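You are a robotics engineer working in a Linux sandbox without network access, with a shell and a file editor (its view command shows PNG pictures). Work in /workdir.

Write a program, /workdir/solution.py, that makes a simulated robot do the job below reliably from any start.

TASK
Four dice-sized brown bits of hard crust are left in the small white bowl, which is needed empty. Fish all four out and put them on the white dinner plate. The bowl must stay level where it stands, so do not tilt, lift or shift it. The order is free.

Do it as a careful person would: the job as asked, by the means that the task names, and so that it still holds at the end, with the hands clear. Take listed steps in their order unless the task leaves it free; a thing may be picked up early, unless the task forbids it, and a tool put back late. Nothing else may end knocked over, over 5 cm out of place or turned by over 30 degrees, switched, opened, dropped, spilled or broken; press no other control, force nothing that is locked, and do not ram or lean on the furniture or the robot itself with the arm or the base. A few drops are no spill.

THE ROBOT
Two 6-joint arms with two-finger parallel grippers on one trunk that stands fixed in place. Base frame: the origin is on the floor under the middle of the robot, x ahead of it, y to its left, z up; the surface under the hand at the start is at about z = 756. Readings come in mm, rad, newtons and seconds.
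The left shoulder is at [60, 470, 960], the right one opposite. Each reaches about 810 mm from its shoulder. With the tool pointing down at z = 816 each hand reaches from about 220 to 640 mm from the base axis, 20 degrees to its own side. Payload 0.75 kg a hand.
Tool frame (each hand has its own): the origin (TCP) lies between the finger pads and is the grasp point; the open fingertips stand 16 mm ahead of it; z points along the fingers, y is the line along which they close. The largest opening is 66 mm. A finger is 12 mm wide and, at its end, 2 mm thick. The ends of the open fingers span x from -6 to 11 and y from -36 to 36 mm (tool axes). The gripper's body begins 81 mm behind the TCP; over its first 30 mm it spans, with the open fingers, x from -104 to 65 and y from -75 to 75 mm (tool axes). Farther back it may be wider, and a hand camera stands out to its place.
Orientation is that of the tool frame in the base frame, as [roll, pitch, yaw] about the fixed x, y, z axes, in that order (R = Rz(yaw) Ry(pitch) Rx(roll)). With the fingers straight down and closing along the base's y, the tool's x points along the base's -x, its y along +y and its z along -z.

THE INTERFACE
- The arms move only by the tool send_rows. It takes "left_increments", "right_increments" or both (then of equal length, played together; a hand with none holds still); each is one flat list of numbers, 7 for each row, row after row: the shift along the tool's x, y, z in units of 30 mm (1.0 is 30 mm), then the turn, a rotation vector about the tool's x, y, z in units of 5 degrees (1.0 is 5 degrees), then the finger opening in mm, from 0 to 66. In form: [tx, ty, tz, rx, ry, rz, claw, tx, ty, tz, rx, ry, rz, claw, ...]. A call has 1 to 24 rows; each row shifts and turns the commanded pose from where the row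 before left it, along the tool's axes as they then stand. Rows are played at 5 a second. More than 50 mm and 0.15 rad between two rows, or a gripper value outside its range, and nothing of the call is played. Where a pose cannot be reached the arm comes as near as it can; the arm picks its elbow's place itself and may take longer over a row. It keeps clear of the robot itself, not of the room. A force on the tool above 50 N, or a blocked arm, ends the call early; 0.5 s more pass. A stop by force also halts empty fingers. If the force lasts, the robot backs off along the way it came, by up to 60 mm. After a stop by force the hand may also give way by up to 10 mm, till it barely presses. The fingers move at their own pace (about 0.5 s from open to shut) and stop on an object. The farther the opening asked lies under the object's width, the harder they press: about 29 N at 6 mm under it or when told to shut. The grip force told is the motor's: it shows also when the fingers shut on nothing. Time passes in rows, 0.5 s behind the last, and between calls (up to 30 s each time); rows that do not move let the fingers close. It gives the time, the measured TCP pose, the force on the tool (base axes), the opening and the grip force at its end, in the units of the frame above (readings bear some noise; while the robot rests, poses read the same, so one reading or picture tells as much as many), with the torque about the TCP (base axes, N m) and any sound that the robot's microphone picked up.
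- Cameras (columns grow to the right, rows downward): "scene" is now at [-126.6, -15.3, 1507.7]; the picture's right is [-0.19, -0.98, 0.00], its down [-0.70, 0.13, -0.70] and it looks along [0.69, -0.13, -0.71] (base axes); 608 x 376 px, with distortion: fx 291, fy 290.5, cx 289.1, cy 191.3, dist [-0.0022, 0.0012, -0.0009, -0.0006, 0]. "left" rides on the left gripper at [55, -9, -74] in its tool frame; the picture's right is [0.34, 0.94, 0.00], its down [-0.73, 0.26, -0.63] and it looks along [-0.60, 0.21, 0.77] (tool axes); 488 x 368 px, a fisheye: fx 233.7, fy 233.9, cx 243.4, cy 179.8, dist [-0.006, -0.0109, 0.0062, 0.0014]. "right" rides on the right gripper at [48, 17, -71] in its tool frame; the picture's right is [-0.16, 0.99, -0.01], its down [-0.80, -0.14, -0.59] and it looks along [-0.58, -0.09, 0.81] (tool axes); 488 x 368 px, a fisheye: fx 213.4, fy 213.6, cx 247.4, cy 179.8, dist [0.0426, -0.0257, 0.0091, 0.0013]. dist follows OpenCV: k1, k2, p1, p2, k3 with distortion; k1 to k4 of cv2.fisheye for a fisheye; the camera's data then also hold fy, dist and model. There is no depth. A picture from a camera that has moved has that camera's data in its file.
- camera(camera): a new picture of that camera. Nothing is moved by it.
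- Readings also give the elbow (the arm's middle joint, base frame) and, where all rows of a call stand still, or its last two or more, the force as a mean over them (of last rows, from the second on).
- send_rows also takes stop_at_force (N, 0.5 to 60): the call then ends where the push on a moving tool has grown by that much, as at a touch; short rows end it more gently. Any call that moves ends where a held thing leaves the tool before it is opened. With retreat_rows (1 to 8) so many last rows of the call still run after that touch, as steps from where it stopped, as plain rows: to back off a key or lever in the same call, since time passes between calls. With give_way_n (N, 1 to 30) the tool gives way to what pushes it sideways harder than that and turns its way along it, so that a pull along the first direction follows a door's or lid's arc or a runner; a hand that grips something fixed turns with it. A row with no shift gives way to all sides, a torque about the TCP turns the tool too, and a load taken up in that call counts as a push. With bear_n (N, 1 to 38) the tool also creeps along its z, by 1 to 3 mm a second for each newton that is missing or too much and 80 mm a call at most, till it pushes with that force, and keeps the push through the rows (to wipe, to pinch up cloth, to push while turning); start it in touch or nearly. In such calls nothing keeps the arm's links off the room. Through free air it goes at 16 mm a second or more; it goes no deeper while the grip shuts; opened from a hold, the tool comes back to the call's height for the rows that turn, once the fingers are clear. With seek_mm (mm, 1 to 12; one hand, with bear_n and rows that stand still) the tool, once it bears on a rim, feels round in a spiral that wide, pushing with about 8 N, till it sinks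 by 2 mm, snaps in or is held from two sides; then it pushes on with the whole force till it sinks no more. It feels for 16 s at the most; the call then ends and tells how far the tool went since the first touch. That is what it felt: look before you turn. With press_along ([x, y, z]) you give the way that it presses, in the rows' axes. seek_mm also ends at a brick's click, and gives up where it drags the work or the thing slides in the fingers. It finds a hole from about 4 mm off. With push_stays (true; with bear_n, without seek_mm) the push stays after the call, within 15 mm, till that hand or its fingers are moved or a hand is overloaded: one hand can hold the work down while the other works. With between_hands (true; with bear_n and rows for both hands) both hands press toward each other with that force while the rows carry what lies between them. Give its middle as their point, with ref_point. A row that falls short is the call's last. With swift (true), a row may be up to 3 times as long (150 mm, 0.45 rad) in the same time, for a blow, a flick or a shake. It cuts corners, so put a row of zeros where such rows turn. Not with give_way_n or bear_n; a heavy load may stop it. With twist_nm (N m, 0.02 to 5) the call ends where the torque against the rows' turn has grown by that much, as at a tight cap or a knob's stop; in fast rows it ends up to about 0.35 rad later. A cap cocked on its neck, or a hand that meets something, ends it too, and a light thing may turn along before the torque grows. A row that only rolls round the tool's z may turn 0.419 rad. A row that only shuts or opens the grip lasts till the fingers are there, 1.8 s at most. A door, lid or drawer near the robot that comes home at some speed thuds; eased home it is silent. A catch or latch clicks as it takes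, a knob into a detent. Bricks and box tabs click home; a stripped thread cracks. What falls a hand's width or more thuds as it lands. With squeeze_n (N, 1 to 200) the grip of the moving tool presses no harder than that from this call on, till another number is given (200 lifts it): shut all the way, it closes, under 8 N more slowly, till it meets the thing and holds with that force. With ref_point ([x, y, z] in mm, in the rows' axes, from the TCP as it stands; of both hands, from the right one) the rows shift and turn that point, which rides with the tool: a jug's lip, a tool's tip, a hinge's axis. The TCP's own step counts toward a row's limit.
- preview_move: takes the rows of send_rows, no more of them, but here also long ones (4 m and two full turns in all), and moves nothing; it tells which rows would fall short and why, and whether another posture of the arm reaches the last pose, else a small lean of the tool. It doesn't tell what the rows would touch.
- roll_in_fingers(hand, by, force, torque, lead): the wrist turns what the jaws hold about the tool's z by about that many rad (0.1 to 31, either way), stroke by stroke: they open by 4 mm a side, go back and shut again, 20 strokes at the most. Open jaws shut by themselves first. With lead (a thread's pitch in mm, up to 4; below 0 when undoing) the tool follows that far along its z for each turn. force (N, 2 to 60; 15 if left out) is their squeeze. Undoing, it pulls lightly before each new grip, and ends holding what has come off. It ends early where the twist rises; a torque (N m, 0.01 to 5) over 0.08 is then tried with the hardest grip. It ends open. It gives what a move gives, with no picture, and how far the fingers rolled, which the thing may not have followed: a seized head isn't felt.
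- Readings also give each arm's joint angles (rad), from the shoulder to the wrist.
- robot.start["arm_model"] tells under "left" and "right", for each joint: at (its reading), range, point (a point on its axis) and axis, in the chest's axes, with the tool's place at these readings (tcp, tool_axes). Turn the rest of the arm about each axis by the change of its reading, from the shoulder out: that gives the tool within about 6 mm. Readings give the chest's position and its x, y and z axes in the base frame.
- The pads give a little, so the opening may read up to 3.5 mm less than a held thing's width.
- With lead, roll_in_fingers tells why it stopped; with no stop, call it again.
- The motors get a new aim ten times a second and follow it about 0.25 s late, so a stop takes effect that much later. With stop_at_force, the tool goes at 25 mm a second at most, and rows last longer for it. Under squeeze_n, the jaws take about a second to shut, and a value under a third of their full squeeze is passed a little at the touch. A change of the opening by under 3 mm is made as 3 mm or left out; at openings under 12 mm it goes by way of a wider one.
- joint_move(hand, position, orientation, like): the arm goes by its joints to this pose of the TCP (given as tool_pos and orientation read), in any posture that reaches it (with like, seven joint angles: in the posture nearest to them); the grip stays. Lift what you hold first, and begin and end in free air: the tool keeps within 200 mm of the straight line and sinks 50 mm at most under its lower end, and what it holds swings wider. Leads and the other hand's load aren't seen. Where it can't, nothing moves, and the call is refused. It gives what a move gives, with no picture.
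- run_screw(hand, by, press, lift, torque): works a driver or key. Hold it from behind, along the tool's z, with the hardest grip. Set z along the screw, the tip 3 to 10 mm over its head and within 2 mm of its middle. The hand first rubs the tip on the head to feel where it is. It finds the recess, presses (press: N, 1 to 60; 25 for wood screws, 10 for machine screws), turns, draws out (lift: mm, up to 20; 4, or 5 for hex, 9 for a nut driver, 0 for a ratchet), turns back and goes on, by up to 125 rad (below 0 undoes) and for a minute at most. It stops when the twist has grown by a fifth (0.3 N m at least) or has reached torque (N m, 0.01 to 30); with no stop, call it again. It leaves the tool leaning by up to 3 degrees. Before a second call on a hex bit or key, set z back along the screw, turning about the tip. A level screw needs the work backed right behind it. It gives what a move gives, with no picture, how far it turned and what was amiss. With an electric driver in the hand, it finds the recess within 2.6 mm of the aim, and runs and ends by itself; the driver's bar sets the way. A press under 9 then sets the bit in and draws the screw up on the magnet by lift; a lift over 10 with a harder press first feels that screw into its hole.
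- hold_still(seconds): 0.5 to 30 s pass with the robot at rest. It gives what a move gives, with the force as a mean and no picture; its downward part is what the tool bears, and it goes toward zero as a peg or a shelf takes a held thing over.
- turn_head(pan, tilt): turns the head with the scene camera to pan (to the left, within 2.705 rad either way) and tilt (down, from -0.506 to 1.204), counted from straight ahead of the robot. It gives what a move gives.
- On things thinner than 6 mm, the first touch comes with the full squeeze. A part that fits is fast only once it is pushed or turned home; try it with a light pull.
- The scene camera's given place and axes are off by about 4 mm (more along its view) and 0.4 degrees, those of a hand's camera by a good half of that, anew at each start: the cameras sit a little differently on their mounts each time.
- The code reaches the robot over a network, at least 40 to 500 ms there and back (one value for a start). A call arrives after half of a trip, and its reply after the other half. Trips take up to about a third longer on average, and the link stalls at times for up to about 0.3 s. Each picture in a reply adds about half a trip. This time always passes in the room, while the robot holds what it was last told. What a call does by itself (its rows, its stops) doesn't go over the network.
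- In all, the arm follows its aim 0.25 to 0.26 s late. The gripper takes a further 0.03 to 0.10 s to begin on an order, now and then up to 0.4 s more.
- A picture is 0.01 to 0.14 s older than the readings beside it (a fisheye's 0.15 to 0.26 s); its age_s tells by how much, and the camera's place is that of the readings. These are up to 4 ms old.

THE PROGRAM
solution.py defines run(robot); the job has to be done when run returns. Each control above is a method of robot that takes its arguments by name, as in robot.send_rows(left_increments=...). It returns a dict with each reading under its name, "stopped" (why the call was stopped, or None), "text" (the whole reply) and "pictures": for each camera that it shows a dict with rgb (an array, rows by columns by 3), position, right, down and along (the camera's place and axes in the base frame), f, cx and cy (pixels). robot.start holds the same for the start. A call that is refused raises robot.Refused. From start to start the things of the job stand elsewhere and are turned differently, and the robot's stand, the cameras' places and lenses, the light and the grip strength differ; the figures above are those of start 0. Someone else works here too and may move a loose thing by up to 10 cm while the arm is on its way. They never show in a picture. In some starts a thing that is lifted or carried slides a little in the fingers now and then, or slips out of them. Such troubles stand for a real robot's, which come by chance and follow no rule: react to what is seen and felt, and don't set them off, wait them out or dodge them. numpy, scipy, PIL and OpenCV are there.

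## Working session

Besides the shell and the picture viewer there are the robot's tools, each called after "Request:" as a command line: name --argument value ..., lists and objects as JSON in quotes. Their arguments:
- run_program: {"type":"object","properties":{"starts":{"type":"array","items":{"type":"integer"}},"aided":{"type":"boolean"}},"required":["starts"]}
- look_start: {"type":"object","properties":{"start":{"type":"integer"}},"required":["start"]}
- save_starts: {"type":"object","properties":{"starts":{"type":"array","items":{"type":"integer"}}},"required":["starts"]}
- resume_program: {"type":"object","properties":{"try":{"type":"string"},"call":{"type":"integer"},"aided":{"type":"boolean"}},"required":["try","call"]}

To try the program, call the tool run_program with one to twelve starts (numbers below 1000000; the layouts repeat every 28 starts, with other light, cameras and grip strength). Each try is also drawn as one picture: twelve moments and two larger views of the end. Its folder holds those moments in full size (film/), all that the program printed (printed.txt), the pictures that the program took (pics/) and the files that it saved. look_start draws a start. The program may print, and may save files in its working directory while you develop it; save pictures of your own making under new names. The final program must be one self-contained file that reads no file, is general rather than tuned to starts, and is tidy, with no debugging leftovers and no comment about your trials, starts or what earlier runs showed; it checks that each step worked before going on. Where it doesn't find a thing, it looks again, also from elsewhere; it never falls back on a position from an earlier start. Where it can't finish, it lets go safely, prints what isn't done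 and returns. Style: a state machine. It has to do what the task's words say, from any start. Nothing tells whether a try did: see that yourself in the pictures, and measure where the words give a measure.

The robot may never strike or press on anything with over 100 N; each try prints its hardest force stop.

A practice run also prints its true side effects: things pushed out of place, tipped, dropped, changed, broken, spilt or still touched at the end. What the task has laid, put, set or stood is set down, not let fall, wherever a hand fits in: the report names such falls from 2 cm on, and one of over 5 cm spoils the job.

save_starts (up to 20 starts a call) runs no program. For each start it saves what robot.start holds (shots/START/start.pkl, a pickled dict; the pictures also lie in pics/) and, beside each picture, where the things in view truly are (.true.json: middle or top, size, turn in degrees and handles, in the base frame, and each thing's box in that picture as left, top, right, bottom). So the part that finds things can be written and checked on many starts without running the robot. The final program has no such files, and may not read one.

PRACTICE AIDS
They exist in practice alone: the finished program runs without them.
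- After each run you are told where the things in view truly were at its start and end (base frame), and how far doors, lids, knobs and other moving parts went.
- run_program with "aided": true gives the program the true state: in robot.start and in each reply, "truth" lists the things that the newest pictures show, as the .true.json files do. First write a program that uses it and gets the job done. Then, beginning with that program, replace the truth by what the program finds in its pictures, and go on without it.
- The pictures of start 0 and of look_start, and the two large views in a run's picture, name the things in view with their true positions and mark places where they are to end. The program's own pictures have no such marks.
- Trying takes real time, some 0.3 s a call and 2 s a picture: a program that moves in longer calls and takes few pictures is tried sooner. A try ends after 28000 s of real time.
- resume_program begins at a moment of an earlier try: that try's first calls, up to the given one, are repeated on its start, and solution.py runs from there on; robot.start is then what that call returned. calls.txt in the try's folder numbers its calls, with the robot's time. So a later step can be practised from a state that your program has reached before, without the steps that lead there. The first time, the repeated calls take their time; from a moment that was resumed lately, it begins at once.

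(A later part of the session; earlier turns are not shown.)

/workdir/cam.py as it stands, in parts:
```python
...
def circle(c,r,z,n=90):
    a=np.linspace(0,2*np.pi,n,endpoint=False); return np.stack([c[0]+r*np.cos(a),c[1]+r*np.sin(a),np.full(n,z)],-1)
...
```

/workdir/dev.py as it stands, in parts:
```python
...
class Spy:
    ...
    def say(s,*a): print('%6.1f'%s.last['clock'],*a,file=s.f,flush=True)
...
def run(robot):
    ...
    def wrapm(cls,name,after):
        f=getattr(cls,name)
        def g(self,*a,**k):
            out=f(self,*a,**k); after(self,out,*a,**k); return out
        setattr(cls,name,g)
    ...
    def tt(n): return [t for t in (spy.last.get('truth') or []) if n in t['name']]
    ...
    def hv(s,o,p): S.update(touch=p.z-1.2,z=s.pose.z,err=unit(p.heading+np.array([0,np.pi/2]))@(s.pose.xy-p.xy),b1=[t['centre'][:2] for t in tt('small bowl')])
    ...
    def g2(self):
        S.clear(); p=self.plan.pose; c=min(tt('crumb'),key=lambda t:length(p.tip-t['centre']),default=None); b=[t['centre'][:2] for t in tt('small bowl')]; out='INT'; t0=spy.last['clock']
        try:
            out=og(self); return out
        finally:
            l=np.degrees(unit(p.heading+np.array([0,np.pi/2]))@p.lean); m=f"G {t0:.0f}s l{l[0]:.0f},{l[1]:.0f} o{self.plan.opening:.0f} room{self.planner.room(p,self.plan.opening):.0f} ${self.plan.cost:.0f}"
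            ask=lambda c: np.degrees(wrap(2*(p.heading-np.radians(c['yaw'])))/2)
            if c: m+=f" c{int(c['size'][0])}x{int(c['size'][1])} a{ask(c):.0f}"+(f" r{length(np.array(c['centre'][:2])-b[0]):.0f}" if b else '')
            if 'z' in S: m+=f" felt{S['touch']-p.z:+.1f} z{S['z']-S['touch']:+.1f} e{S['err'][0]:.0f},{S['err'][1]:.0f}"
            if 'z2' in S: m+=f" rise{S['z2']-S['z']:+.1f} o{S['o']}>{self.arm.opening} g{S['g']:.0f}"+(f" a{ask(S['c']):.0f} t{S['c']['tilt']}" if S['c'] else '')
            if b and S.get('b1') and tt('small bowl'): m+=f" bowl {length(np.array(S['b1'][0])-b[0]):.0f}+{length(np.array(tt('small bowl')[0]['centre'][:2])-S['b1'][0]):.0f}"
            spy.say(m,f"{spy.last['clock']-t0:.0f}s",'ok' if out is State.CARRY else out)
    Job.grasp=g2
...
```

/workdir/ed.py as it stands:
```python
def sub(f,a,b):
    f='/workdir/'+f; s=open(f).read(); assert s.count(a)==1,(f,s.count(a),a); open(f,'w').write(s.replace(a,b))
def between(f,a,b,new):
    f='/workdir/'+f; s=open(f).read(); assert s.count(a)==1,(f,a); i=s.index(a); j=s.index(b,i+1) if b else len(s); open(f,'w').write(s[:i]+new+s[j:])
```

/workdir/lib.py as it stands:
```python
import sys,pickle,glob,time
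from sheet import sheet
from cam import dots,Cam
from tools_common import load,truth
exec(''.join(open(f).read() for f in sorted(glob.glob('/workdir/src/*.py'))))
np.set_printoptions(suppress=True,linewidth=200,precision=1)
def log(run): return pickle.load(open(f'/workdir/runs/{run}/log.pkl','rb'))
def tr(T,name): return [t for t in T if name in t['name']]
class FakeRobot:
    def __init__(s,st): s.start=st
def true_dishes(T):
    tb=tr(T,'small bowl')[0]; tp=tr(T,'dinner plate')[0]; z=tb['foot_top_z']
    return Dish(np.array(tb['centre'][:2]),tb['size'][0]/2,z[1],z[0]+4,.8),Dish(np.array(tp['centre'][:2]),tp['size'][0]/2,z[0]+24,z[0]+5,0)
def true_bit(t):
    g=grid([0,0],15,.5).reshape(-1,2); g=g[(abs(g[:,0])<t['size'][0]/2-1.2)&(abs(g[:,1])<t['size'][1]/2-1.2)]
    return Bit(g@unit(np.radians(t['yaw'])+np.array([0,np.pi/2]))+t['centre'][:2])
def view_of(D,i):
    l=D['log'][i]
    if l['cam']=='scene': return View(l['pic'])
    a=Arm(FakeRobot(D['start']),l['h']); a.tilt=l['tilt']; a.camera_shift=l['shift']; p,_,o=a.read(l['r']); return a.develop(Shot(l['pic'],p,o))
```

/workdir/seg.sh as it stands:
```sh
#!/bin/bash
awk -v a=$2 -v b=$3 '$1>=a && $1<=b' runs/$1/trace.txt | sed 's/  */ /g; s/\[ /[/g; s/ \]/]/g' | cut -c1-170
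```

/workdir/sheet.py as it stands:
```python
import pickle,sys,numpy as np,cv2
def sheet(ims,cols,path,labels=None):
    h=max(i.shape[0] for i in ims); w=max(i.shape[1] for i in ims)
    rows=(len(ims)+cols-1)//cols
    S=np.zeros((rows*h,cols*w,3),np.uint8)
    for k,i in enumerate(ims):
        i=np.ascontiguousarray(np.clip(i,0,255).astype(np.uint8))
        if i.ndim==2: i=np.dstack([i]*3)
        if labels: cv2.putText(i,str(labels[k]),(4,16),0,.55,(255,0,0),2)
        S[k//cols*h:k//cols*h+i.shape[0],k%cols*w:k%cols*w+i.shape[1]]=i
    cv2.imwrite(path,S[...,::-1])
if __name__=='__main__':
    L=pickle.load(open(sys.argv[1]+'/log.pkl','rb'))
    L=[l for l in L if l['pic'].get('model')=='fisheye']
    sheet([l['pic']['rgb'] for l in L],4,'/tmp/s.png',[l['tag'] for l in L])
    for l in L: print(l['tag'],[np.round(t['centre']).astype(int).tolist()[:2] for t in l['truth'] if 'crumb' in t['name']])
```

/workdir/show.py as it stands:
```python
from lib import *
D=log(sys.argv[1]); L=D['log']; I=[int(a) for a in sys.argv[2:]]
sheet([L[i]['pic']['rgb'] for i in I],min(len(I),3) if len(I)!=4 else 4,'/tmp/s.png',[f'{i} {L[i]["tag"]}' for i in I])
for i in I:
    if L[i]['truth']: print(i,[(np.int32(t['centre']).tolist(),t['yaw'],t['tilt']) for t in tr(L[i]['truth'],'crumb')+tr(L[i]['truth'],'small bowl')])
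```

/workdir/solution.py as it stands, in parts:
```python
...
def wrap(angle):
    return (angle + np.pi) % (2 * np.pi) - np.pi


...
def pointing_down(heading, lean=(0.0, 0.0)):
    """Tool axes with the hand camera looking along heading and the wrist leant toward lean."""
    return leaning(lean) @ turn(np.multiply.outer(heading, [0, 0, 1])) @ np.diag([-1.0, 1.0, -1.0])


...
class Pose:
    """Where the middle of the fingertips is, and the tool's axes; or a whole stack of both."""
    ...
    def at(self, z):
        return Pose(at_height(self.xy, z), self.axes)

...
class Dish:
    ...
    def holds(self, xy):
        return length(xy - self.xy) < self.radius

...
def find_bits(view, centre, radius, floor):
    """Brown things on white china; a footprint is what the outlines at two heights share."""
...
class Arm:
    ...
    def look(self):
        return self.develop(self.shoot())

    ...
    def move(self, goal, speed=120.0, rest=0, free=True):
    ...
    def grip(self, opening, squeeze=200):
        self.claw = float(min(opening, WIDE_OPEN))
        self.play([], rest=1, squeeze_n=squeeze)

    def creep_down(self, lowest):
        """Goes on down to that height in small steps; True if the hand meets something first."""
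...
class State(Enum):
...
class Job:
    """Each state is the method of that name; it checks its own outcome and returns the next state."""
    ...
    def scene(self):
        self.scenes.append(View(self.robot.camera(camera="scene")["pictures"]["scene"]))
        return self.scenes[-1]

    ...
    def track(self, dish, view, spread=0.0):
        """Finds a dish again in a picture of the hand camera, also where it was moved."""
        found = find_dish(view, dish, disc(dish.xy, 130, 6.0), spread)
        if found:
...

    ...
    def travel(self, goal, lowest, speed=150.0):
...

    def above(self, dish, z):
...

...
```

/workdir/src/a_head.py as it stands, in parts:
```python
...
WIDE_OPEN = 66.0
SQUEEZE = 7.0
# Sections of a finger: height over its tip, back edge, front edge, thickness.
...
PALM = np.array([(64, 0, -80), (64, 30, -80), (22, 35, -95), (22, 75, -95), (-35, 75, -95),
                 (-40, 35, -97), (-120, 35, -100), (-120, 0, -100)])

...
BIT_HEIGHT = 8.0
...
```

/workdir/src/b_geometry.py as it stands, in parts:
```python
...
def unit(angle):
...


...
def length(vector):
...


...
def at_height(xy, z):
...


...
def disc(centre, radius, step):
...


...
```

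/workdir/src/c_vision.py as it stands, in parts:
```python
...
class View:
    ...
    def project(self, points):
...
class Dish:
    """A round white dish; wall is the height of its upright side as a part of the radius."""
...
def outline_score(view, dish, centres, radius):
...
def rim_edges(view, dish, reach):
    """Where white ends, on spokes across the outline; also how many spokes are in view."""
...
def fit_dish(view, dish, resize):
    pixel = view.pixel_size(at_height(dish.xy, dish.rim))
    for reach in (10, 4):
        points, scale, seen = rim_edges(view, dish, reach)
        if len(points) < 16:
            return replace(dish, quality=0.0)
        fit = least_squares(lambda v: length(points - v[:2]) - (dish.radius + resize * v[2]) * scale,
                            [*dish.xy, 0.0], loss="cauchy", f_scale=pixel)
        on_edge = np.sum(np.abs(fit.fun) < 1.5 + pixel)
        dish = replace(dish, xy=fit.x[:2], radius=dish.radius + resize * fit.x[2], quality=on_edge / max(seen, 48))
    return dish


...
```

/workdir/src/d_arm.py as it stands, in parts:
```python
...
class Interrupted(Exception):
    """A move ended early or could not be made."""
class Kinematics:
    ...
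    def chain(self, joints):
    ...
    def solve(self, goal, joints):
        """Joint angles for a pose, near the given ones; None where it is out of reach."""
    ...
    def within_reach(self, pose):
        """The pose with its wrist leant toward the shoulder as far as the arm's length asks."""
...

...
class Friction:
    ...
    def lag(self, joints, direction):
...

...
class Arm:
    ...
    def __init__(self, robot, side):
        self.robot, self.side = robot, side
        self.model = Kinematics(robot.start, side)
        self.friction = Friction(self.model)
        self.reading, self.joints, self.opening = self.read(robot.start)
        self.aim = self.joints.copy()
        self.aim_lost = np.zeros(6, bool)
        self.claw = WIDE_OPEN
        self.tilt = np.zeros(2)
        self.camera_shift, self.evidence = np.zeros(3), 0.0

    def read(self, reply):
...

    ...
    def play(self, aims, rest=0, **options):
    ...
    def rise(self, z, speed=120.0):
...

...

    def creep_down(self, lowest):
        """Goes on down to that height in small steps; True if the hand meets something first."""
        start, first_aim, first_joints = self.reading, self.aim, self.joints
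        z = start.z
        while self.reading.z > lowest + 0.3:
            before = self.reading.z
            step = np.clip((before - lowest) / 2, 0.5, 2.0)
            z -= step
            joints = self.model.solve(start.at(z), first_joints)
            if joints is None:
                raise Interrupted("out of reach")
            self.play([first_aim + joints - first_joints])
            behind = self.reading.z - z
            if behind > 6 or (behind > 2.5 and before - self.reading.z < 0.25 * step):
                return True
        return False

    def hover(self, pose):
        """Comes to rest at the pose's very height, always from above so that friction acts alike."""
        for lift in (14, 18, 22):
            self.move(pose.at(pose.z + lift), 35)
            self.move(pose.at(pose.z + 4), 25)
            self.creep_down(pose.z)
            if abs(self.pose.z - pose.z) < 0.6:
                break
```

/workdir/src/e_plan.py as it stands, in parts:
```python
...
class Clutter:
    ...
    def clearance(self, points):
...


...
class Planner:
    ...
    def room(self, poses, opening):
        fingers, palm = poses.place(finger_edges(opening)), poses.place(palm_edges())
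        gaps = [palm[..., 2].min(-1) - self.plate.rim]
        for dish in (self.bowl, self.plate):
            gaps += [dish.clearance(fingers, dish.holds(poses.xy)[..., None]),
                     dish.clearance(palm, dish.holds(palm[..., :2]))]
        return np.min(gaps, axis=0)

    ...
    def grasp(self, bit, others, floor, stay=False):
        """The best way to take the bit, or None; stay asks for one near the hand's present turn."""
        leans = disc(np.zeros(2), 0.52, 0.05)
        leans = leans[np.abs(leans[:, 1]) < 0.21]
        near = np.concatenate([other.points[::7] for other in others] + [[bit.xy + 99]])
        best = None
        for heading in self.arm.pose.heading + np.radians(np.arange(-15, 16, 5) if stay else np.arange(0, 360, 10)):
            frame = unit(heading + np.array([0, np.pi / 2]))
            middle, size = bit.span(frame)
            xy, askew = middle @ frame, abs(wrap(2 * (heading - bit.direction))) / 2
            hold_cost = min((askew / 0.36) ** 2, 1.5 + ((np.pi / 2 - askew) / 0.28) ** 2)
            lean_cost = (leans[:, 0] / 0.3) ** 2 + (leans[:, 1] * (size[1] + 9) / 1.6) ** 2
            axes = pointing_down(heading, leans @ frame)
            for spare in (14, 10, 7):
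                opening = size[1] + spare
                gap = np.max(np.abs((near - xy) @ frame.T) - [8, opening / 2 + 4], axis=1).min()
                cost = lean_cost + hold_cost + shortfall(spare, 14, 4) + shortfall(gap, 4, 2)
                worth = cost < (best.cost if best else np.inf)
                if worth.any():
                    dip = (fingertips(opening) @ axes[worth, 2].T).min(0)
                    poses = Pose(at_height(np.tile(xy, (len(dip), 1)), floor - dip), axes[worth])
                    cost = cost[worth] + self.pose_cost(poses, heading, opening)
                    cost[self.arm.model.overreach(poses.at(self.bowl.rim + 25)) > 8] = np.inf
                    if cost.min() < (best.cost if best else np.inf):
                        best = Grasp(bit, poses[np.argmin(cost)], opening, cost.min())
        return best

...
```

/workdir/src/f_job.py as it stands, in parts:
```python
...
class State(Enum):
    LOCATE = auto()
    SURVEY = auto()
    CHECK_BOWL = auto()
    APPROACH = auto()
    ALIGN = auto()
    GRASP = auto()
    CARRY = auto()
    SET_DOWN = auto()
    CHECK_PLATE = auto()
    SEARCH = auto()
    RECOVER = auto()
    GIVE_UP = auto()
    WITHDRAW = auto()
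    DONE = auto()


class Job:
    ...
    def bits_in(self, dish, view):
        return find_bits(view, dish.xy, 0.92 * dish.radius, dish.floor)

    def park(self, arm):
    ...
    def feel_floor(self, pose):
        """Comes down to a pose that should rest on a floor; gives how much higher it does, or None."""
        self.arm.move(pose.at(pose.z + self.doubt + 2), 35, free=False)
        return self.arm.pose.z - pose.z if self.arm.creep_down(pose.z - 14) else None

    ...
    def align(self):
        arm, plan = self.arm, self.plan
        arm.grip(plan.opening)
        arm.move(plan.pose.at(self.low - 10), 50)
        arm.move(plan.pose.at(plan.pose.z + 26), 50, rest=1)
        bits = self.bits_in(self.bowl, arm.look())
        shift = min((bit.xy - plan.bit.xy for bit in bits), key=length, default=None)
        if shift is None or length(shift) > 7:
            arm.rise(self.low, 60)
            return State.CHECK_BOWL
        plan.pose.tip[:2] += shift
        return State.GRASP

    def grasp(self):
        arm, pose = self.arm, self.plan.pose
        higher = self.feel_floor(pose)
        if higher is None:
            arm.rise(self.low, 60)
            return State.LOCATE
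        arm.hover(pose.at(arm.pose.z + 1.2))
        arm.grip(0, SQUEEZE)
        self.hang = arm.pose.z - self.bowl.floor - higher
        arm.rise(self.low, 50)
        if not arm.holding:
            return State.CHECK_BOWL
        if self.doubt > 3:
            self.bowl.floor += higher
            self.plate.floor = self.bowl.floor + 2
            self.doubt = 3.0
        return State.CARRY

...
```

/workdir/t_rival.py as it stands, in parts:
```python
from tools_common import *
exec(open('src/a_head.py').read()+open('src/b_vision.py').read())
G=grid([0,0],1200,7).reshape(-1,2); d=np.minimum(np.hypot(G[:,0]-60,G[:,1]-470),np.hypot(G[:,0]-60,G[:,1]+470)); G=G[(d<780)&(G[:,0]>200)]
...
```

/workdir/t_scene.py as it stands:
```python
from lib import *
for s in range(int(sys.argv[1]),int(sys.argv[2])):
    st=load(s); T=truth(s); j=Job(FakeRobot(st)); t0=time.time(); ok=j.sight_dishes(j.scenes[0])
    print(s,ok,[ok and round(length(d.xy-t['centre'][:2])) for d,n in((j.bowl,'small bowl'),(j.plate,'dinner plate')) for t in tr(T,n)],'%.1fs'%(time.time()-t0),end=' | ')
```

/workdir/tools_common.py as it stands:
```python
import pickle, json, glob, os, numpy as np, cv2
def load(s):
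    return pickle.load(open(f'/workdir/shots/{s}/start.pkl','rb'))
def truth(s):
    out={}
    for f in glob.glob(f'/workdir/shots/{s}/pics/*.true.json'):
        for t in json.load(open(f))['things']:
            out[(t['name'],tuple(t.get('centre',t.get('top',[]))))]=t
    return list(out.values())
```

View /tmp/s.png

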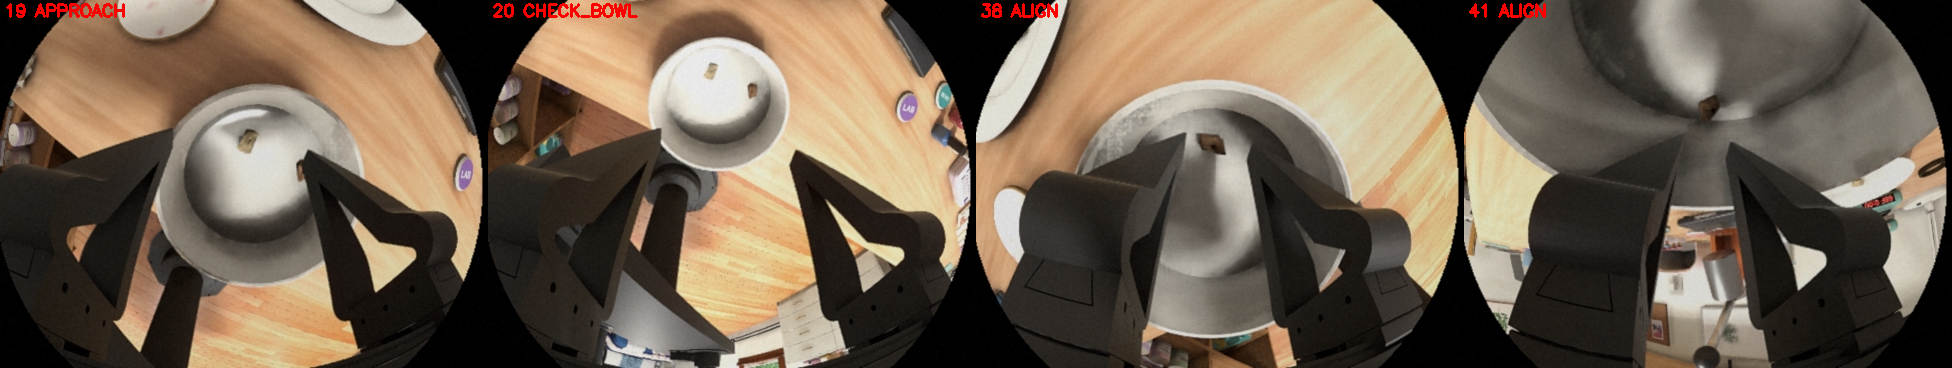

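```bash
cd /workdir && ./seg.sh 011_start1 229 245 | grep  -E 'creep|grip'; ./seg.sh 009_start1 158 168; ./seg.sh 011_start1 272 289 | grep -E 'creep|grip'; python3 show.py 011_start1 42 44 45 47
```

```text
 229.4 creep_down [455.5 582.1 769.2] [-0.1, 1.5, 1.6] ([455, 591, 766], 20.0, 0, 17) [[406.0, 590.0]] o 22.0 0.7
 230.1 creep_down [455.6 582.4 769.1] [-3.7, 1.2, 4.6] ([456, 592, 766], 20.0, 0, 17) [[406.0, 590.0]] o 22.0 0.2
 233.0 creep_down [457. 581.1 772.8] [-10.8, -1.9, 6.7] ([456, 591, 766], 20.0, 0, 17) [[407.0, 590.0]] o 22.0 0.0
 233.8 creep_down [457.2 580.8 772.1] [-10.3, -2.3, 7.1] ([457, 591, 766], 20.0, 0, 17) [[407.0, 590.0]] o 22.0 0.1
 234.5 creep_down [457.1 581. 771.3] [-11.4, -1.5, 6.7] ([457, 591, 766], 20.0, 0, 17) [[407.0, 590.0]] o 22.0 0.0
 235.3 creep_down [457.3 580.9 770.9] [-9.3, -1.7, 6.8] ([457, 591, 766], 20.0, 0, 17) [[407.0, 590.0]] o 22.0 0.1
 236.1 creep_down [457.3 580.9 770.9] [-9.2, -2.1, 6.2] ([457, 591, 766], 20.0, 0, 17) [[407.0, 590.0]] o 22.0 0.1
 236.8 creep_down [457.7 580.6 770.7] [-10.0, -2.1, 6.8] ([458, 591, 766], 20.0, 0, 17) [[408.0, 590.0]] o 22.0 0.0
 237.6 creep_down [457.5 581.7 769.6] [-8.7, -0.9, 6.9] ([458, 591, 766], 20.0, 0, 17) [[408.0, 590.0]] o 22.0 0.0
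 240.8 creep_down [455. 580. 773.3] [-4.2, 0.5, 3.8] ([458, 591, 766], 20.0, 0, 17) [[408.0, 590.0]] o 22.0 0.0
 241.6 creep_down [455.1 579.7 771.9] [-4.8, 0.8, 4.8] ([458, 591, 766], 20.0, 0, 17) [[408.0, 590.0]] o 22.0 0.1
 242.3 creep_down [455.1 580. 771.3] [-4.0, -0.2, 3.8] ([458, 591, 766], 20.0, 0, 17) [[408.0, 590.0]] o 22.0 0.0
 243.1 creep_down [455.5 580.3 770.] [-3.9, -0.3, 4.3] ([458, 591, 766], 20.0, 0, 17) [[408.0, 590.0]] o 22.0 0.1
 244.8 grip [455.4 581.5 770.5] [-4.8, -1.7, 3.4] ([483, 588, 766], 33.0, 0, 17) [[434.0, 588.0]] o 0.0 25.7
 158.4 creep_down [445. 583. 768.8] [0.6, 2.8, 5.2] ([443, 593, 766], 85.0, 0, 17) [[404.0, 594.0]] o 33.5 0.2
 159.2 creep_down [444.8 582.4 767.3] [-0.8, 1.2, 6.1] ([443, 593, 766], 85.0, 0, 17) [[404.0, 594.0]] o 33.5 0.0
 159.9 creep_down [445.2 582.5 767.1] [-2.3, 1.0, 9.0] ([444, 593, 766], 85.0, 0, 17) [[404.0, 594.0]] o 33.5 0.3
 159.9 felt -0.3
 160.9 move [444.1 584.7 774.1] h164 l[24.1 3.4] err [-0.6 0.2 -1.2] F [6.4, 1.5, -11.0] o 33.5
 161.7 move [444.1 584.7 769.6] h164 l[24.1 3.4] err [-0.7 -0.8 1.] F [-1.9, 1.2, 5.2] o 33.5
 162.4 creep_down [444. 583.5 768.6] [-0.5, 1.0, 5.5] ([443, 593, 766], 85.0, 0, 17) [[404.0, 595.0]] o 33.5 0.1
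 163.2 creep_down [443.9 583.5 767.7] [-1.7, -0.4, 6.3] ([443, 593, 766], 85.0, 0, 17) [[404.0, 595.0]] o 33.5 0.0
 165.6 !! stopped in row 1 (left hand): the force on the tool passed its limit at 50 N (the readings are from after the stop); the commanded pose is now the measured one 
 165.6 RECOVER
 167.7 move [446.4 586.2 845.5] h164 l[24.8 3.8] err [-4.7 -2.3 -5.4] F [-1.6, -1.1, -12.4] o 0.0
 167.7 CHECK_BOWL
 273.6 grip [485. 578.1 769.6] [-10.9, -5.4, 7.1] ([485, 588, 767], 34.0, 1, 17) [[435.0, 589.0]] o 6.1 24.2
 284.4 creep_down [564.4 778.3 774.7] [14.3, 7.9, 5.1] ([564, 777, 771], 44.0, 27, 17) [[435.0, 589.0]] o 6.5 8.2
 285.2 creep_down [564.8 778.5 774.6] [2.2, 1.3, 6.1] ([565, 777, 771], 44.0, 26, 17) [[435.0, 589.0]] o 6.5 7.9
 286.1 grip [563.5 778.2 770.9] [-19.0, -10.6, 2.5] ([563, 777, 768], 41.0, 0, 17) [[435.0, 589.0]] o 17.6 0.1
42 [([483, 588, 766], 33.0, 0), ([434, 588, 787], 142.0, 0)]
44 [([542, 804, 768], 121.0, 0), ([541, 747, 768], -72.0, 0), ([522, 777, 768], -74.0, 0), ([483, 588, 766], 33.0, 0), ([434, 588, 787], 142.0, 0)]
45 [([542, 804, 768], 121.0, 0), ([541, 747, 768], -72.0, 0), ([566, 773, 829], 43.0, 28), ([435, 589, 787], 143.0, 0)]
47 [([543, 805, 768], 121.0, 0), ([542, 748, 768], -72.0, 0), ([523, 777, 768], -73.0, 0), ([563, 777, 768], 41.0, 0), ([435, 589, 787], 143.0, 0)]
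```

View /tmp/s.png

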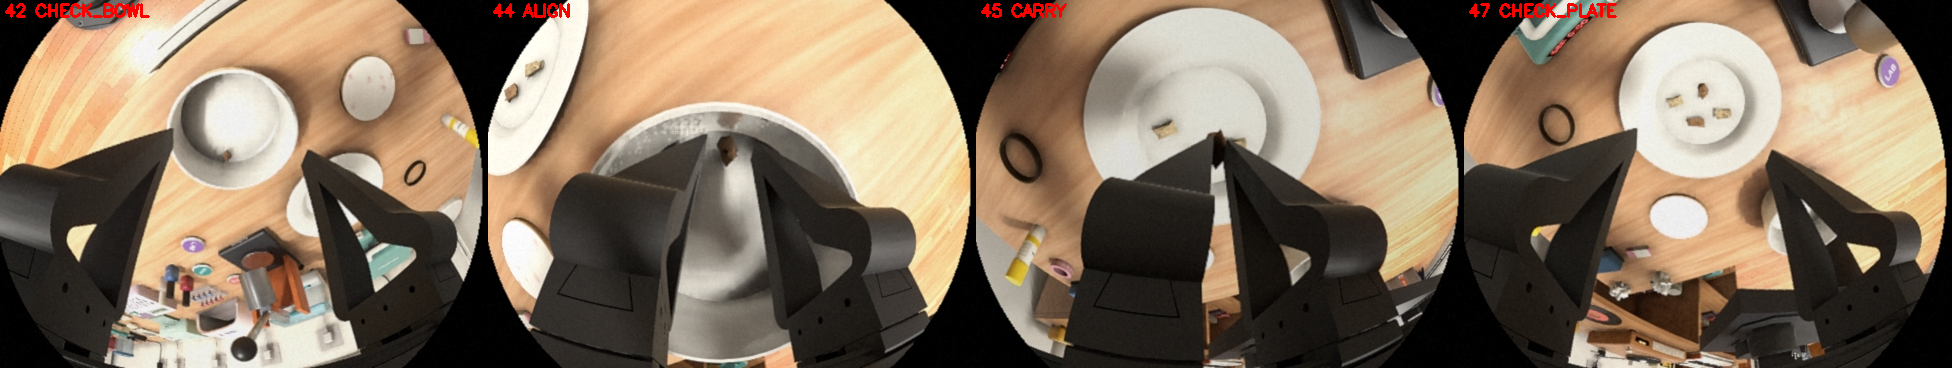

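```bash
cd /workdir && cat > t_rim.py <<'EOF'
from lib import *
ims=[];lab=[]
for a in sys.argv[1:]:
    run,i=a.split(':'); i=int(i); D=log(run); l=D['log'][i]; v=view_of(D,i); b=Dish(**l['plate' if l['tag'] in('CARRY','SET_DOWN','CHECK_PLATE') else 'bowl'])
    C=disc(b.xy,130,6.0); sc=outline_score(v,b,C,b.radius); near=length(C-b.xy)<15
    f=fit_dish(v,replace(b,xy=C[near][sc[near].argmax()]),False); p,s,n=rim_edges(v,f,4)
    im=np.uint8(np.clip((v.pale+0.5)*450,0,255)); im=np.dstack([im]*3); im[v.hidden>0.5]//=3
    for q in v.project(at_height(f.xy+f.radius*unit(np.linspace(0,6.28,60)),f.rim)): cv2.circle(im,tuple(np.int32(q+.5)),0,(0,0,255))
    for q in v.project(at_height(p[s==1],f.rim)): cv2.circle(im,tuple(np.int32(q+.5)),0,(255,0,0))
    ims.append(cv2.resize(im[20:320,94:414],None,fx=1.6,fy=1.6)); lab.append(f'{a} s{sc[near].max():.2f}/{sc.max():.2f} q{f.quality:.2f}')
sheet(ims,3,'/tmp/s.png',lab)
EOF
python3 t_rim.py 011_start1:19 011_start1:7 009_start10:16
```

```text
(no output)
```

View /tmp/s.png

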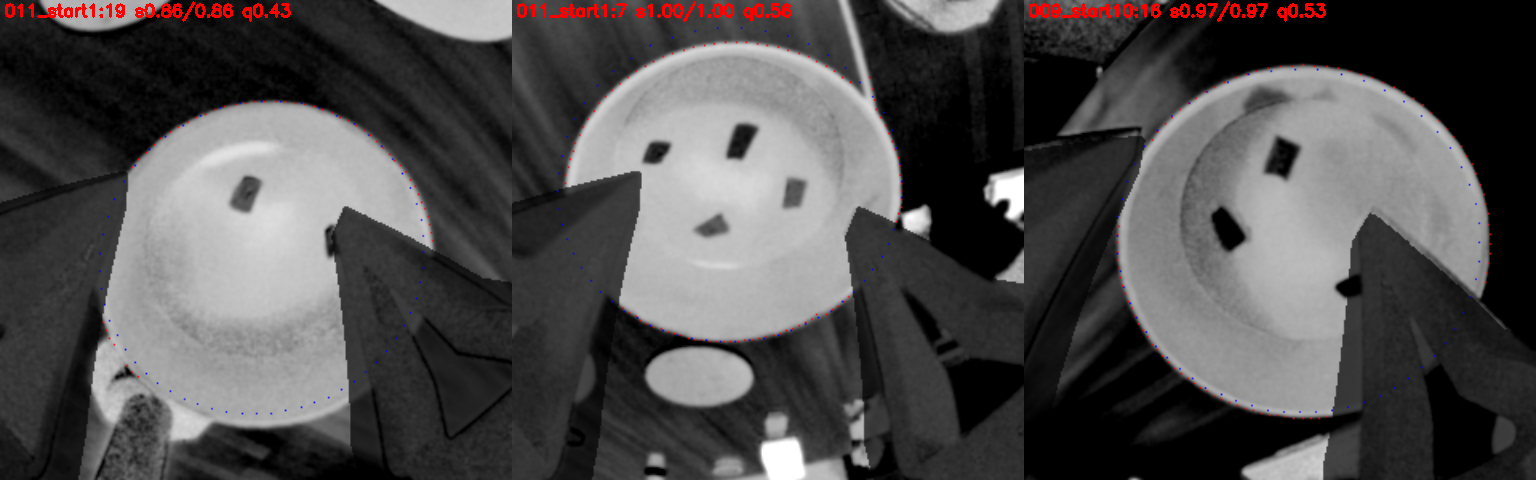

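```bash
cd /workdir && python3 - <<'EOF'
from ed import *
between('src/c_vision.py','    for reach in (10, 4):','    return dish\n','''    for reach in (10, 6, 3):
        points, scale, seen = rim_edges(view, dish, reach)
        if len(points) < 16:
            return replace(dish, quality=0.0)
        fit = least_squares(lambda v: length(points - dish.xy - v[:2]) - (dish.radius + v[2:].sum()) * scale,
                            np.zeros(2 + resize), loss="cauchy", f_scale=max(pixel, reach / 4))
        quality = np.sum(np.abs(fit.fun) < 1.5 + pixel) / max(seen, 48)
        dish = replace(dish, xy=dish.xy + fit.x[:2], radius=dish.radius + fit.x[2:].sum(), quality=quality)
''')
EOF
python3 t_rim.py 011_start1:19 011_start1:7 009_start10:16; python3 t_scene.py 0 40 | tail -3
cat > exp8.py <<'EOF'

def probe(self):
    spy=self.robot; arm=self.arm
    def bowl(): return [t for t in spy.last['truth'] if t['name']=='small bowl'][0]
    self.travel(self.above(self.bowl,self.high),self.low); self.track(self.bowl,arm.look())
    print(bowl(),self.bowl)
    w=np.radians(160)
    for h,cases in [(w,[(0,0),(0.5,44),(0.58,48),(0.66,48),(0.66,30),(0.66,15)]),(w-np.pi,[(0,0),(0.3,5),(0.45,12),(0.5,25),(0.5,36),(0.5,46)])]:
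        arm.grip(66); arm.move(Pose(at_height(self.bowl.xy,self.low+20),pointing_down(h)),rest=1); self.track(self.bowl,arm.look()); arm.grip(22)
        for lean,r in cases:
            p=Pose(at_height(self.bowl.xy-r*unit(w),self.bowl.floor),pointing_down(h,lean*unit(w)))
            arm.move(p.at(self.low+10)); arm.move(p.at(p.z+(34 if lean else 8)),40)
            hit=arm.creep_down(p.z-8); q=arm.pose
            if not lean: floor=q.z
            rim=at_height(self.bowl.xy+np.array([[61.5],[65.5]])*unit(w),floor+53)
            print('h%.0f'%np.degrees(h),lean,r,hit,'z %.1f'%(q.z-floor),'rim in tool',((rim-q.tip)@q.axes)[:,::2].tolist().__repr__()[:0],*((rim-q.tip)@q.axes)[:,::2],bowl()['centre'])
            if lean==0.58: self.scene()
            arm.move(p.at(self.low+10),60)
    return State.DONE
Job.check_bowl=probe
EOF
cat src/*.py dev.py exp8.py > solution.py
```

```text
0 True [5, 14] 1.8s | 1 True [8, 15] 1.1s | 2 True [8, 10] 1.3s | 3 True [4, 16] 0.9s | 4 True [15, 13] 1.8s | 5 True [9, 7] 1.8s | 6 True [5, 7] 1.5s | 7 True [10, 13] 1.7s | 8 True [2, 3] 1.4s | 9 True [4, 8] 1.3s | 10 True [14, 15] 1.5s | 11 True [6, 7] 1.5s | 12 True [5, 11] 1.2s | 13 True [] 1.4s | 14 True [11, 8] 1.5s | 15 True [10, 13] 1.4s | 16 True [12, 16] 1.4s | 17 True [7, 7] 1.4s | 18 True [7, 7] 1.4s | 19 True [5, 4] 1.6s | 20 True [11, 13] 1.5s | 21 True [4, 6] 1.5s | 22 True [12, 16] 1.5s | 23 True [6, 17] 1.6s | 24 True [14, 14] 1.3s | 25 True [16, 15] 1.5s | 26 True [15, 12] 1.5s | 27 True [5, 5] 1.5s | 28 True [9, 10] 1.5s | 29 True [9, 8] 1.1s | 30 True [4, 5] 1.7s | 31 True [12, 7] 1.1s | 32 True [8, 4] 1.5s | 33 True [8, 7] 1.4s | 34 True [7, 5] 1.7s | 35 True [3, 2] 1.4s | 36 True [11, 10] 1.5s | 37 True [14, 19] 1.0s | 38 True [5, 5] 1.7s | 39 True [7, 7] 1.4s | 
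```

Request:
run_program --starts '[2]' --aided true

```text
start 2: the program ran to its end; ended at 284 s after 230 calls; force stops 0; side effects: none; picture: runs/015_start2/film.png
truly, at the start (base frame, mm): crumb of crust middle [323.0, -163.0, 771.0], turned -130.0 degrees; dinner plate middle [482.0, -306.0, 775.0], turned 41.0 degrees; crumb of crust middle [341.0, -118.0, 771.0], turned -13.0 degrees; crumb of crust middle [288.0, -136.0, 770.0], turned -80.0 degrees; crumb of crust middle [315.0, -94.0, 771.0], turned 114.0 degrees; small bowl middle [320.0, -124.0, 791.0], turned 70.0 degrees; nail polish cap middle [205.0, -525.0, 819.0], turned -137.0 degrees; gel polish cap middle [235.0, -572.0, 819.0], turned -137.0 degrees; nail polish bottle middle [205.0, -525.0, 786.0], turned -137.0 degrees; top coat cap middle [188.0, -584.0, 819.0], turned -136.0 degrees; badge blank middle [234.0, -456.0, 767.0], turned -81.0 degrees; gel polish bottle middle [235.0, -572.0, 786.0], turned -137.0 degrees; top coat bottle middle [188.0, -584.0, 786.0], turned -136.0 degrees; badge press lever middle [373.0, -442.0, 880.0], turned to -0.0 degrees (shut 0.0, open 21.0); badge blank middle [316.0, -528.0, 767.0], turned -153.0 degrees; press-on nail stand middle [260.0, -644.0, 776.0], turned -140.0 degrees
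truly, at the end (base frame, mm): crumb of crust middle [329.0, -161.0, 771.0], turned -128.0 degrees; dinner plate middle [482.0, -306.0, 775.0], turned 41.0 degrees; crumb of crust middle [341.0, -121.0, 771.0], turned -13.0 degrees; crumb of crust middle [294.0, -135.0, 770.0], turned -79.0 degrees; crumb of crust middle [320.0, -93.0, 771.0], turned 115.0 degrees; small bowl middle [325.0, -122.0, 791.0], turned 71.0 degrees; blank coaster middle [467.0, -59.0, 766.0], turned 37.0 degrees; eraser middle [547.0, -27.0, 768.0], turned -73.0 degrees; crumpled paper middle [539.0, 72.0, 785.0], turned 69.0 degrees; badge press lever middle [373.0, -442.0, 880.0], turned to -0.0 degrees (shut 0.0, open 21.0); desk top drawer middle [568.0, -159.0, 591.0], slid to 0.0 (shut 0.0, open 447.0); glue stick cap middle [707.0, -111.0, 839.0], turned -137.0 degrees; whiteboard eraser middle [643.0, 47.0, 778.0], turned -147.0 degrees; glue stick middle [707.0, -111.0, 800.0], turned -137.0 degrees; record player record player speed dial middle [577.0, 438.0, 875.0], turned to 0.0 degrees (shut 0.0, open 120.0); gold bangle middle [688.0, -238.0, 767.0], turned -137.0 degrees
truly, parts that move: badge press lever turns from 0 (shut) to 21 (open) degrees: -0 at the start, -0 to -0 on the way, -0 at the end; label maker z key slides from 0 (shut) to 2 (open) mm: -0 at the start, -0 to -0 on the way, -0 at the end; record player record player speed dial turns from 0 (shut) to 120 (open) degrees: 0 at the start, 0 to 0 on the way, 0 at the end; music keyboard high b key slides from 0 (shut) to 6 (open) mm: -0 at the start, -0 to -0 on the way, -0 at the end; record player platter turns from 0 (shut) to 360 (open) degrees: 0 at the start, 0 to 0 on the way, 0 at the end; record player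 tone arm turns from 0 (shut) to 40 (open) degrees: 0 at the start, 0 to 0 on the way, 0 at the end; music keyboard high a key slides from 0 (shut) to 6 (open) mm: -0 at the start, -0 to -0 on the way, -0 at the end; music keyboard top c key slides from 0 (shut) to 6 (open) mm: -0 at the start, -0 to -0 on the way, -0 at the end
{'name': 'small bowl', 'centre': [320.0, -124.0, 791.0], 'size': [131.0, 125.0, 57.0], 'yaw': 70.0, 'tilt': 0, 'foot_top_z': [763.0, 819.0]} Dish(xy=array([ 319.6, -123.7]), radius=np.float64(67.87618695784711), rim=np.float64(815.1034709313949), floor=np.float64(765.2662357563818), wall=0.8, quality=0.0)
h160 0 0 True z 0.0 rim in tool  [-63.4 -53.3] [-67.4 -53.3] [321.0, -122.0, 791.0]
h160 0.5 44 True z -0.0 rim in tool  [-67.9 -97.8] [-71.4 -99.7] [321.0, -123.0, 791.0]
h160 0.58 48 True z 0.3 rim in tool  [ -63.3 -105.4] [ -66.7 -107.6] [321.0, -124.0, 791.0]
h160 0.66 48 True z 0.0 rim in tool  [ -54.1 -110.2] [ -57.2 -112.7] [322.0, -123.0, 791.0]
h160 0.66 30 True z 5.0 rim in tool  [-44.  -95.3] [-47.1 -97.8] [323.0, -123.0, 791.0]
h160 0.66 15 True z 37.4 rim in tool  [-50.7 -59.9] [-53.9 -62.4] [323.0, -124.0, 791.0]
h-20 0 0 True z 0.0 rim in tool  [ 63.2 -53.3] [ 67.2 -53.4] [323.0, -123.0, 791.0]
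h-20 0.3 5 True z 4.2 rim in tool  [ 49.  -66.3] [ 52.8 -67.4] [322.0, -124.0, 791.0]
h-20 0.45 12 True z 6.1 rim in tool  [ 45.6 -74.3] [ 49.2 -76. ] [322.0, -123.0, 791.0]
h-20 0.5 25 True z 0.2 rim in tool  [ 50.9 -88.3] [ 54.4 -90.2] [324.0, -122.0, 791.0]
h-20 0.5 36 True z 0.3 rim in tool  [ 61.6 -94. ] [ 65.1 -96. ] [325.0, -122.0, 791.0]
h-20 0.5 46 True z 0.3 rim in tool  [ 70.7 -99.4] [  74.2 -101.3] [326.0, -122.0, 791.0]
LOCATE1 SURVEY1 CHECK_B1
```

```bash
cd /workdir && grep -n -A5 'move.* 799.3\] h160 l\[ *37' runs/015_start2/trace.txt | tail -7 | sed 's/  */ /g' | cut -c1-130
```

```text
--
129: 139.4 move [ 333.1 -128.8 799.3] h160 l[37.8 -0. ] err [-0.1 -1.7 4. ] F [-0.2, 1.0, 5.5] o 21.6
130- 140.4 creep_down [ 333. -130.5 803.3] [-0.1, 1.2, 4.7] ([344, -118, 771], -13.0, 0, 20) [[323.0, -124.0]] o 21.6 0.1
131- 141.4 creep_down [ 333. -130.5 803.3] [-0.5, 1.4, 6.1] ([344, -118, 771], -13.0, 0, 20) [[323.0, -124.0]] o 21.6 0.1
132- 143.1 move [ 333.1 -128.8 847.1] h160 l[37.8 -0. ] err [0.3 0.3 7.7] F [-0.3, 0.1, -9.1] o 21.6
133- 144.4 grip [ 334.2 -128.3 857.2] [0.0, -1.4, -8.1] ([344, -118, 771], -13.0, 0, 20) [[323.0, -124.0]] o 65.8 0.0
134- 154.4 move [ 319. -123.6 857.1] h-20 l[0. 0.] err [ 0.9 -1.1 6. ] F [-11.2, -12.5, -1.0] o 65.8
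```

```bash
cd /workdir && python3 - <<'EOF'
from ed import *
sub('src/a_head.py','''                 (-40, 35, -97), (-120, 35, -100), (-120, 0, -100)])''','''                 (-42, 35, -97), (-48, 35, -112), (-120, 35, -112), (-120, 0, -112)])''')
sub('src/a_head.py','SQUEEZE = 7.0','SQUEEZE = 2.5')
between('src/d_arm.py','    def creep_down',None,'''    def creep_down(self, lowest):
        """Goes on down to that height in small steps; True if the hand meets something first."""
        start, first_aim, first_joints = self.reading, self.aim, self.joints

        def aim_for(z):
            joints = self.model.solve(start.at(z), first_joints)
            if joints is None:
                raise Interrupted("out of reach")
            return first_aim + joints - first_joints

        for z in np.arange(start.z - 2, lowest - 7, -2.0):
            before = self.reading.z
            self.play([aim_for(z)])
            behind, sunk = self.reading.z - z, start.z - self.reading.z
            if behind > 6.5 or (behind > 3.2 and sunk > 1.5 and before - self.reading.z < 0.6):
                self.touching_aim = aim_for(self.reading.z - 1)
                return True
        return False

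    def shoulder_turn(self):
        """The change of the joints by which the shoulder alone lifts the fingertips by a mm."""
        pose, points, directions = self.model.chain(self.joints)
        return np.eye(6)[1] / np.cross(directions[1], pose.tip - points[1])[2]

    def lift_off(self, height):
        """Lifts the fingertips off what they touch with the shoulder alone, so that they do not scrape."""
        z, up = self.reading.z, self.shoulder_turn()
        slack = (self.friction.lag(self.joints, -np.sign(up)) - self.friction.lag(self.joints, np.sign(up)))
        self.play([self.touching_aim + 0.85 * slack + (1 + height) * up])
        for _ in range(12):
            if self.reading.z > z + height:
                break
            self.play([self.aim + (1.5 + height / 2) * up])

    def touch_again(self, z):
        """Lets the fingertips back down to the height at which they touched."""
        self.play([self.touching_aim])
        for _ in range(5):
            if self.reading.z < z + 0.4:
                break
            self.play([self.aim - 1.2 * self.shoulder_turn()])
''')
sub('src/d_arm.py','''        self.aim = self.joints.copy()
        self.aim_lost''','''        self.aim = self.touching_aim = self.joints.copy()
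        self.aim_lost''')
sub('src/e_plan.py','''dish.clearance(palm, dish.holds(palm[..., :2]))]''','''dish.clearance(palm, False)]''')
sub('src/e_plan.py','''                    poses = Pose(at_height(np.tile(xy, (len(dip), 1)), floor - dip), axes[worth])
''','''                    poses = Pose(at_height(xy + 0.75 * BIT_HEIGHT * axes[worth, :2, 2], floor - dip), axes[worth])
''')
sub('src/e_plan.py','''poses.at(self.bowl.rim + 25)) > 8]''','''poses.at(floor + 28)) > 0]''')
sub('src/e_plan.py','''1.5 + ((np.pi / 2 - askew) / 0.28) ** 2)''','''3 + ((np.pi / 2 - askew) / 0.28) ** 2)''')
sub('src/e_plan.py','disc(np.zeros(2), 0.52, 0.05)','disc(np.zeros(2), 0.62, 0.05)')
sub('src/f_job.py','''        return find_bits(view, dish.xy, 0.92 * dish.radius, dish.floor)
''','''        bits = find_bits(view, dish.xy, dish.radius - 9, dish.floor)
        return [bit for bit in bits if length(bit.xy - dish.xy) < dish.radius - 13]
''')
sub('src/f_job.py','''        arm.move(plan.pose.at(self.low - 10), 50)
''','''        arm.move(arm.model.within_reach(plan.pose.at(self.low - 10)), 50)
''')
between('src/f_job.py','        arm.hover(','        arm.rise(self.low, 50)','''        touch = arm.pose.z
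        arm.lift_off(0.6)
        arm.grip(0, SQUEEZE)
        if arm.holding:
            arm.grip(arm.opening + 4.5)
            arm.touch_again(touch)
            arm.grip(0, SQUEEZE)
        self.hang = arm.pose.z - self.bowl.floor - higher
        arm.lift_off(4)
''')
sub('src/f_job.py','pose.z + self.doubt + 2','pose.z + self.doubt + 4')
s=open('dev.py').read()
i=s.index("    def hv("); j=s.index("    def g2(")
s=s[:i]+"""    def B(): return [t['centre'][:2] for t in tt('small bowl')]
    def ff(s,o,p):
        a=s.arm; S.update(touch=a.pose.z,err=unit(p.heading+np.array([0,np.pi/2]))@(a.pose.xy-p.xy)); S.setdefault('B',[]).append(B())
    wrapm(Job,'feel_floor',ff)
    def gp(s,o,opening,*a):
        if opening==0 and 'touch' in S:
            c=min(tt('crumb'),key=lambda t:length(s.reading.tip-t['centre']),default=None)
            S['m']=S.get('m','')+f" >z{s.pose.z-S['touch']:+.1f} o{s.opening} g{spy.last[s.side+'_grip_force']:.0f}"+(f" a{np.degrees(wrap(2*(s.pose.heading-np.radians(c['yaw'])))/2):.0f} t{c['tilt']}" if c else ''); S['B'].append(B())
    wrapm(Arm,'grip',gp)
    def lo(s,o,h):
        S['m']=S.get('m','')+f" |z{s.pose.z-S.get('touch',0):+.1f}"+(f" o{s.opening}" if s.claw==0 else '')
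    wrapm(Arm,'lift_off',lo); wrapm(Arm,'touch_again',lo)
"""+s[j:]
i=s.index("            if 'z' in S"); j=s.index("            spy.say(m,")
s=s[:i]+"""            if 'touch' in S:
                m+=f" felt{S['touch']-p.z:+.1f} e{S['err'][0]:.0f},{S['err'][1]:.0f}{S.get('m','')} >{self.arm.opening}"
                bb=[x[0] for x in [b]+S['B']+[B()] if x]
                if len(bb)>1: m+=' bowl '+'+'.join('%.0f'%d for d in length(np.diff(bb,axis=0)))
"""+s[j:]
open('dev.py','w').write(s)
EOF
cat src/*.py dev.py > solution.py
```

```text
(no output)
```

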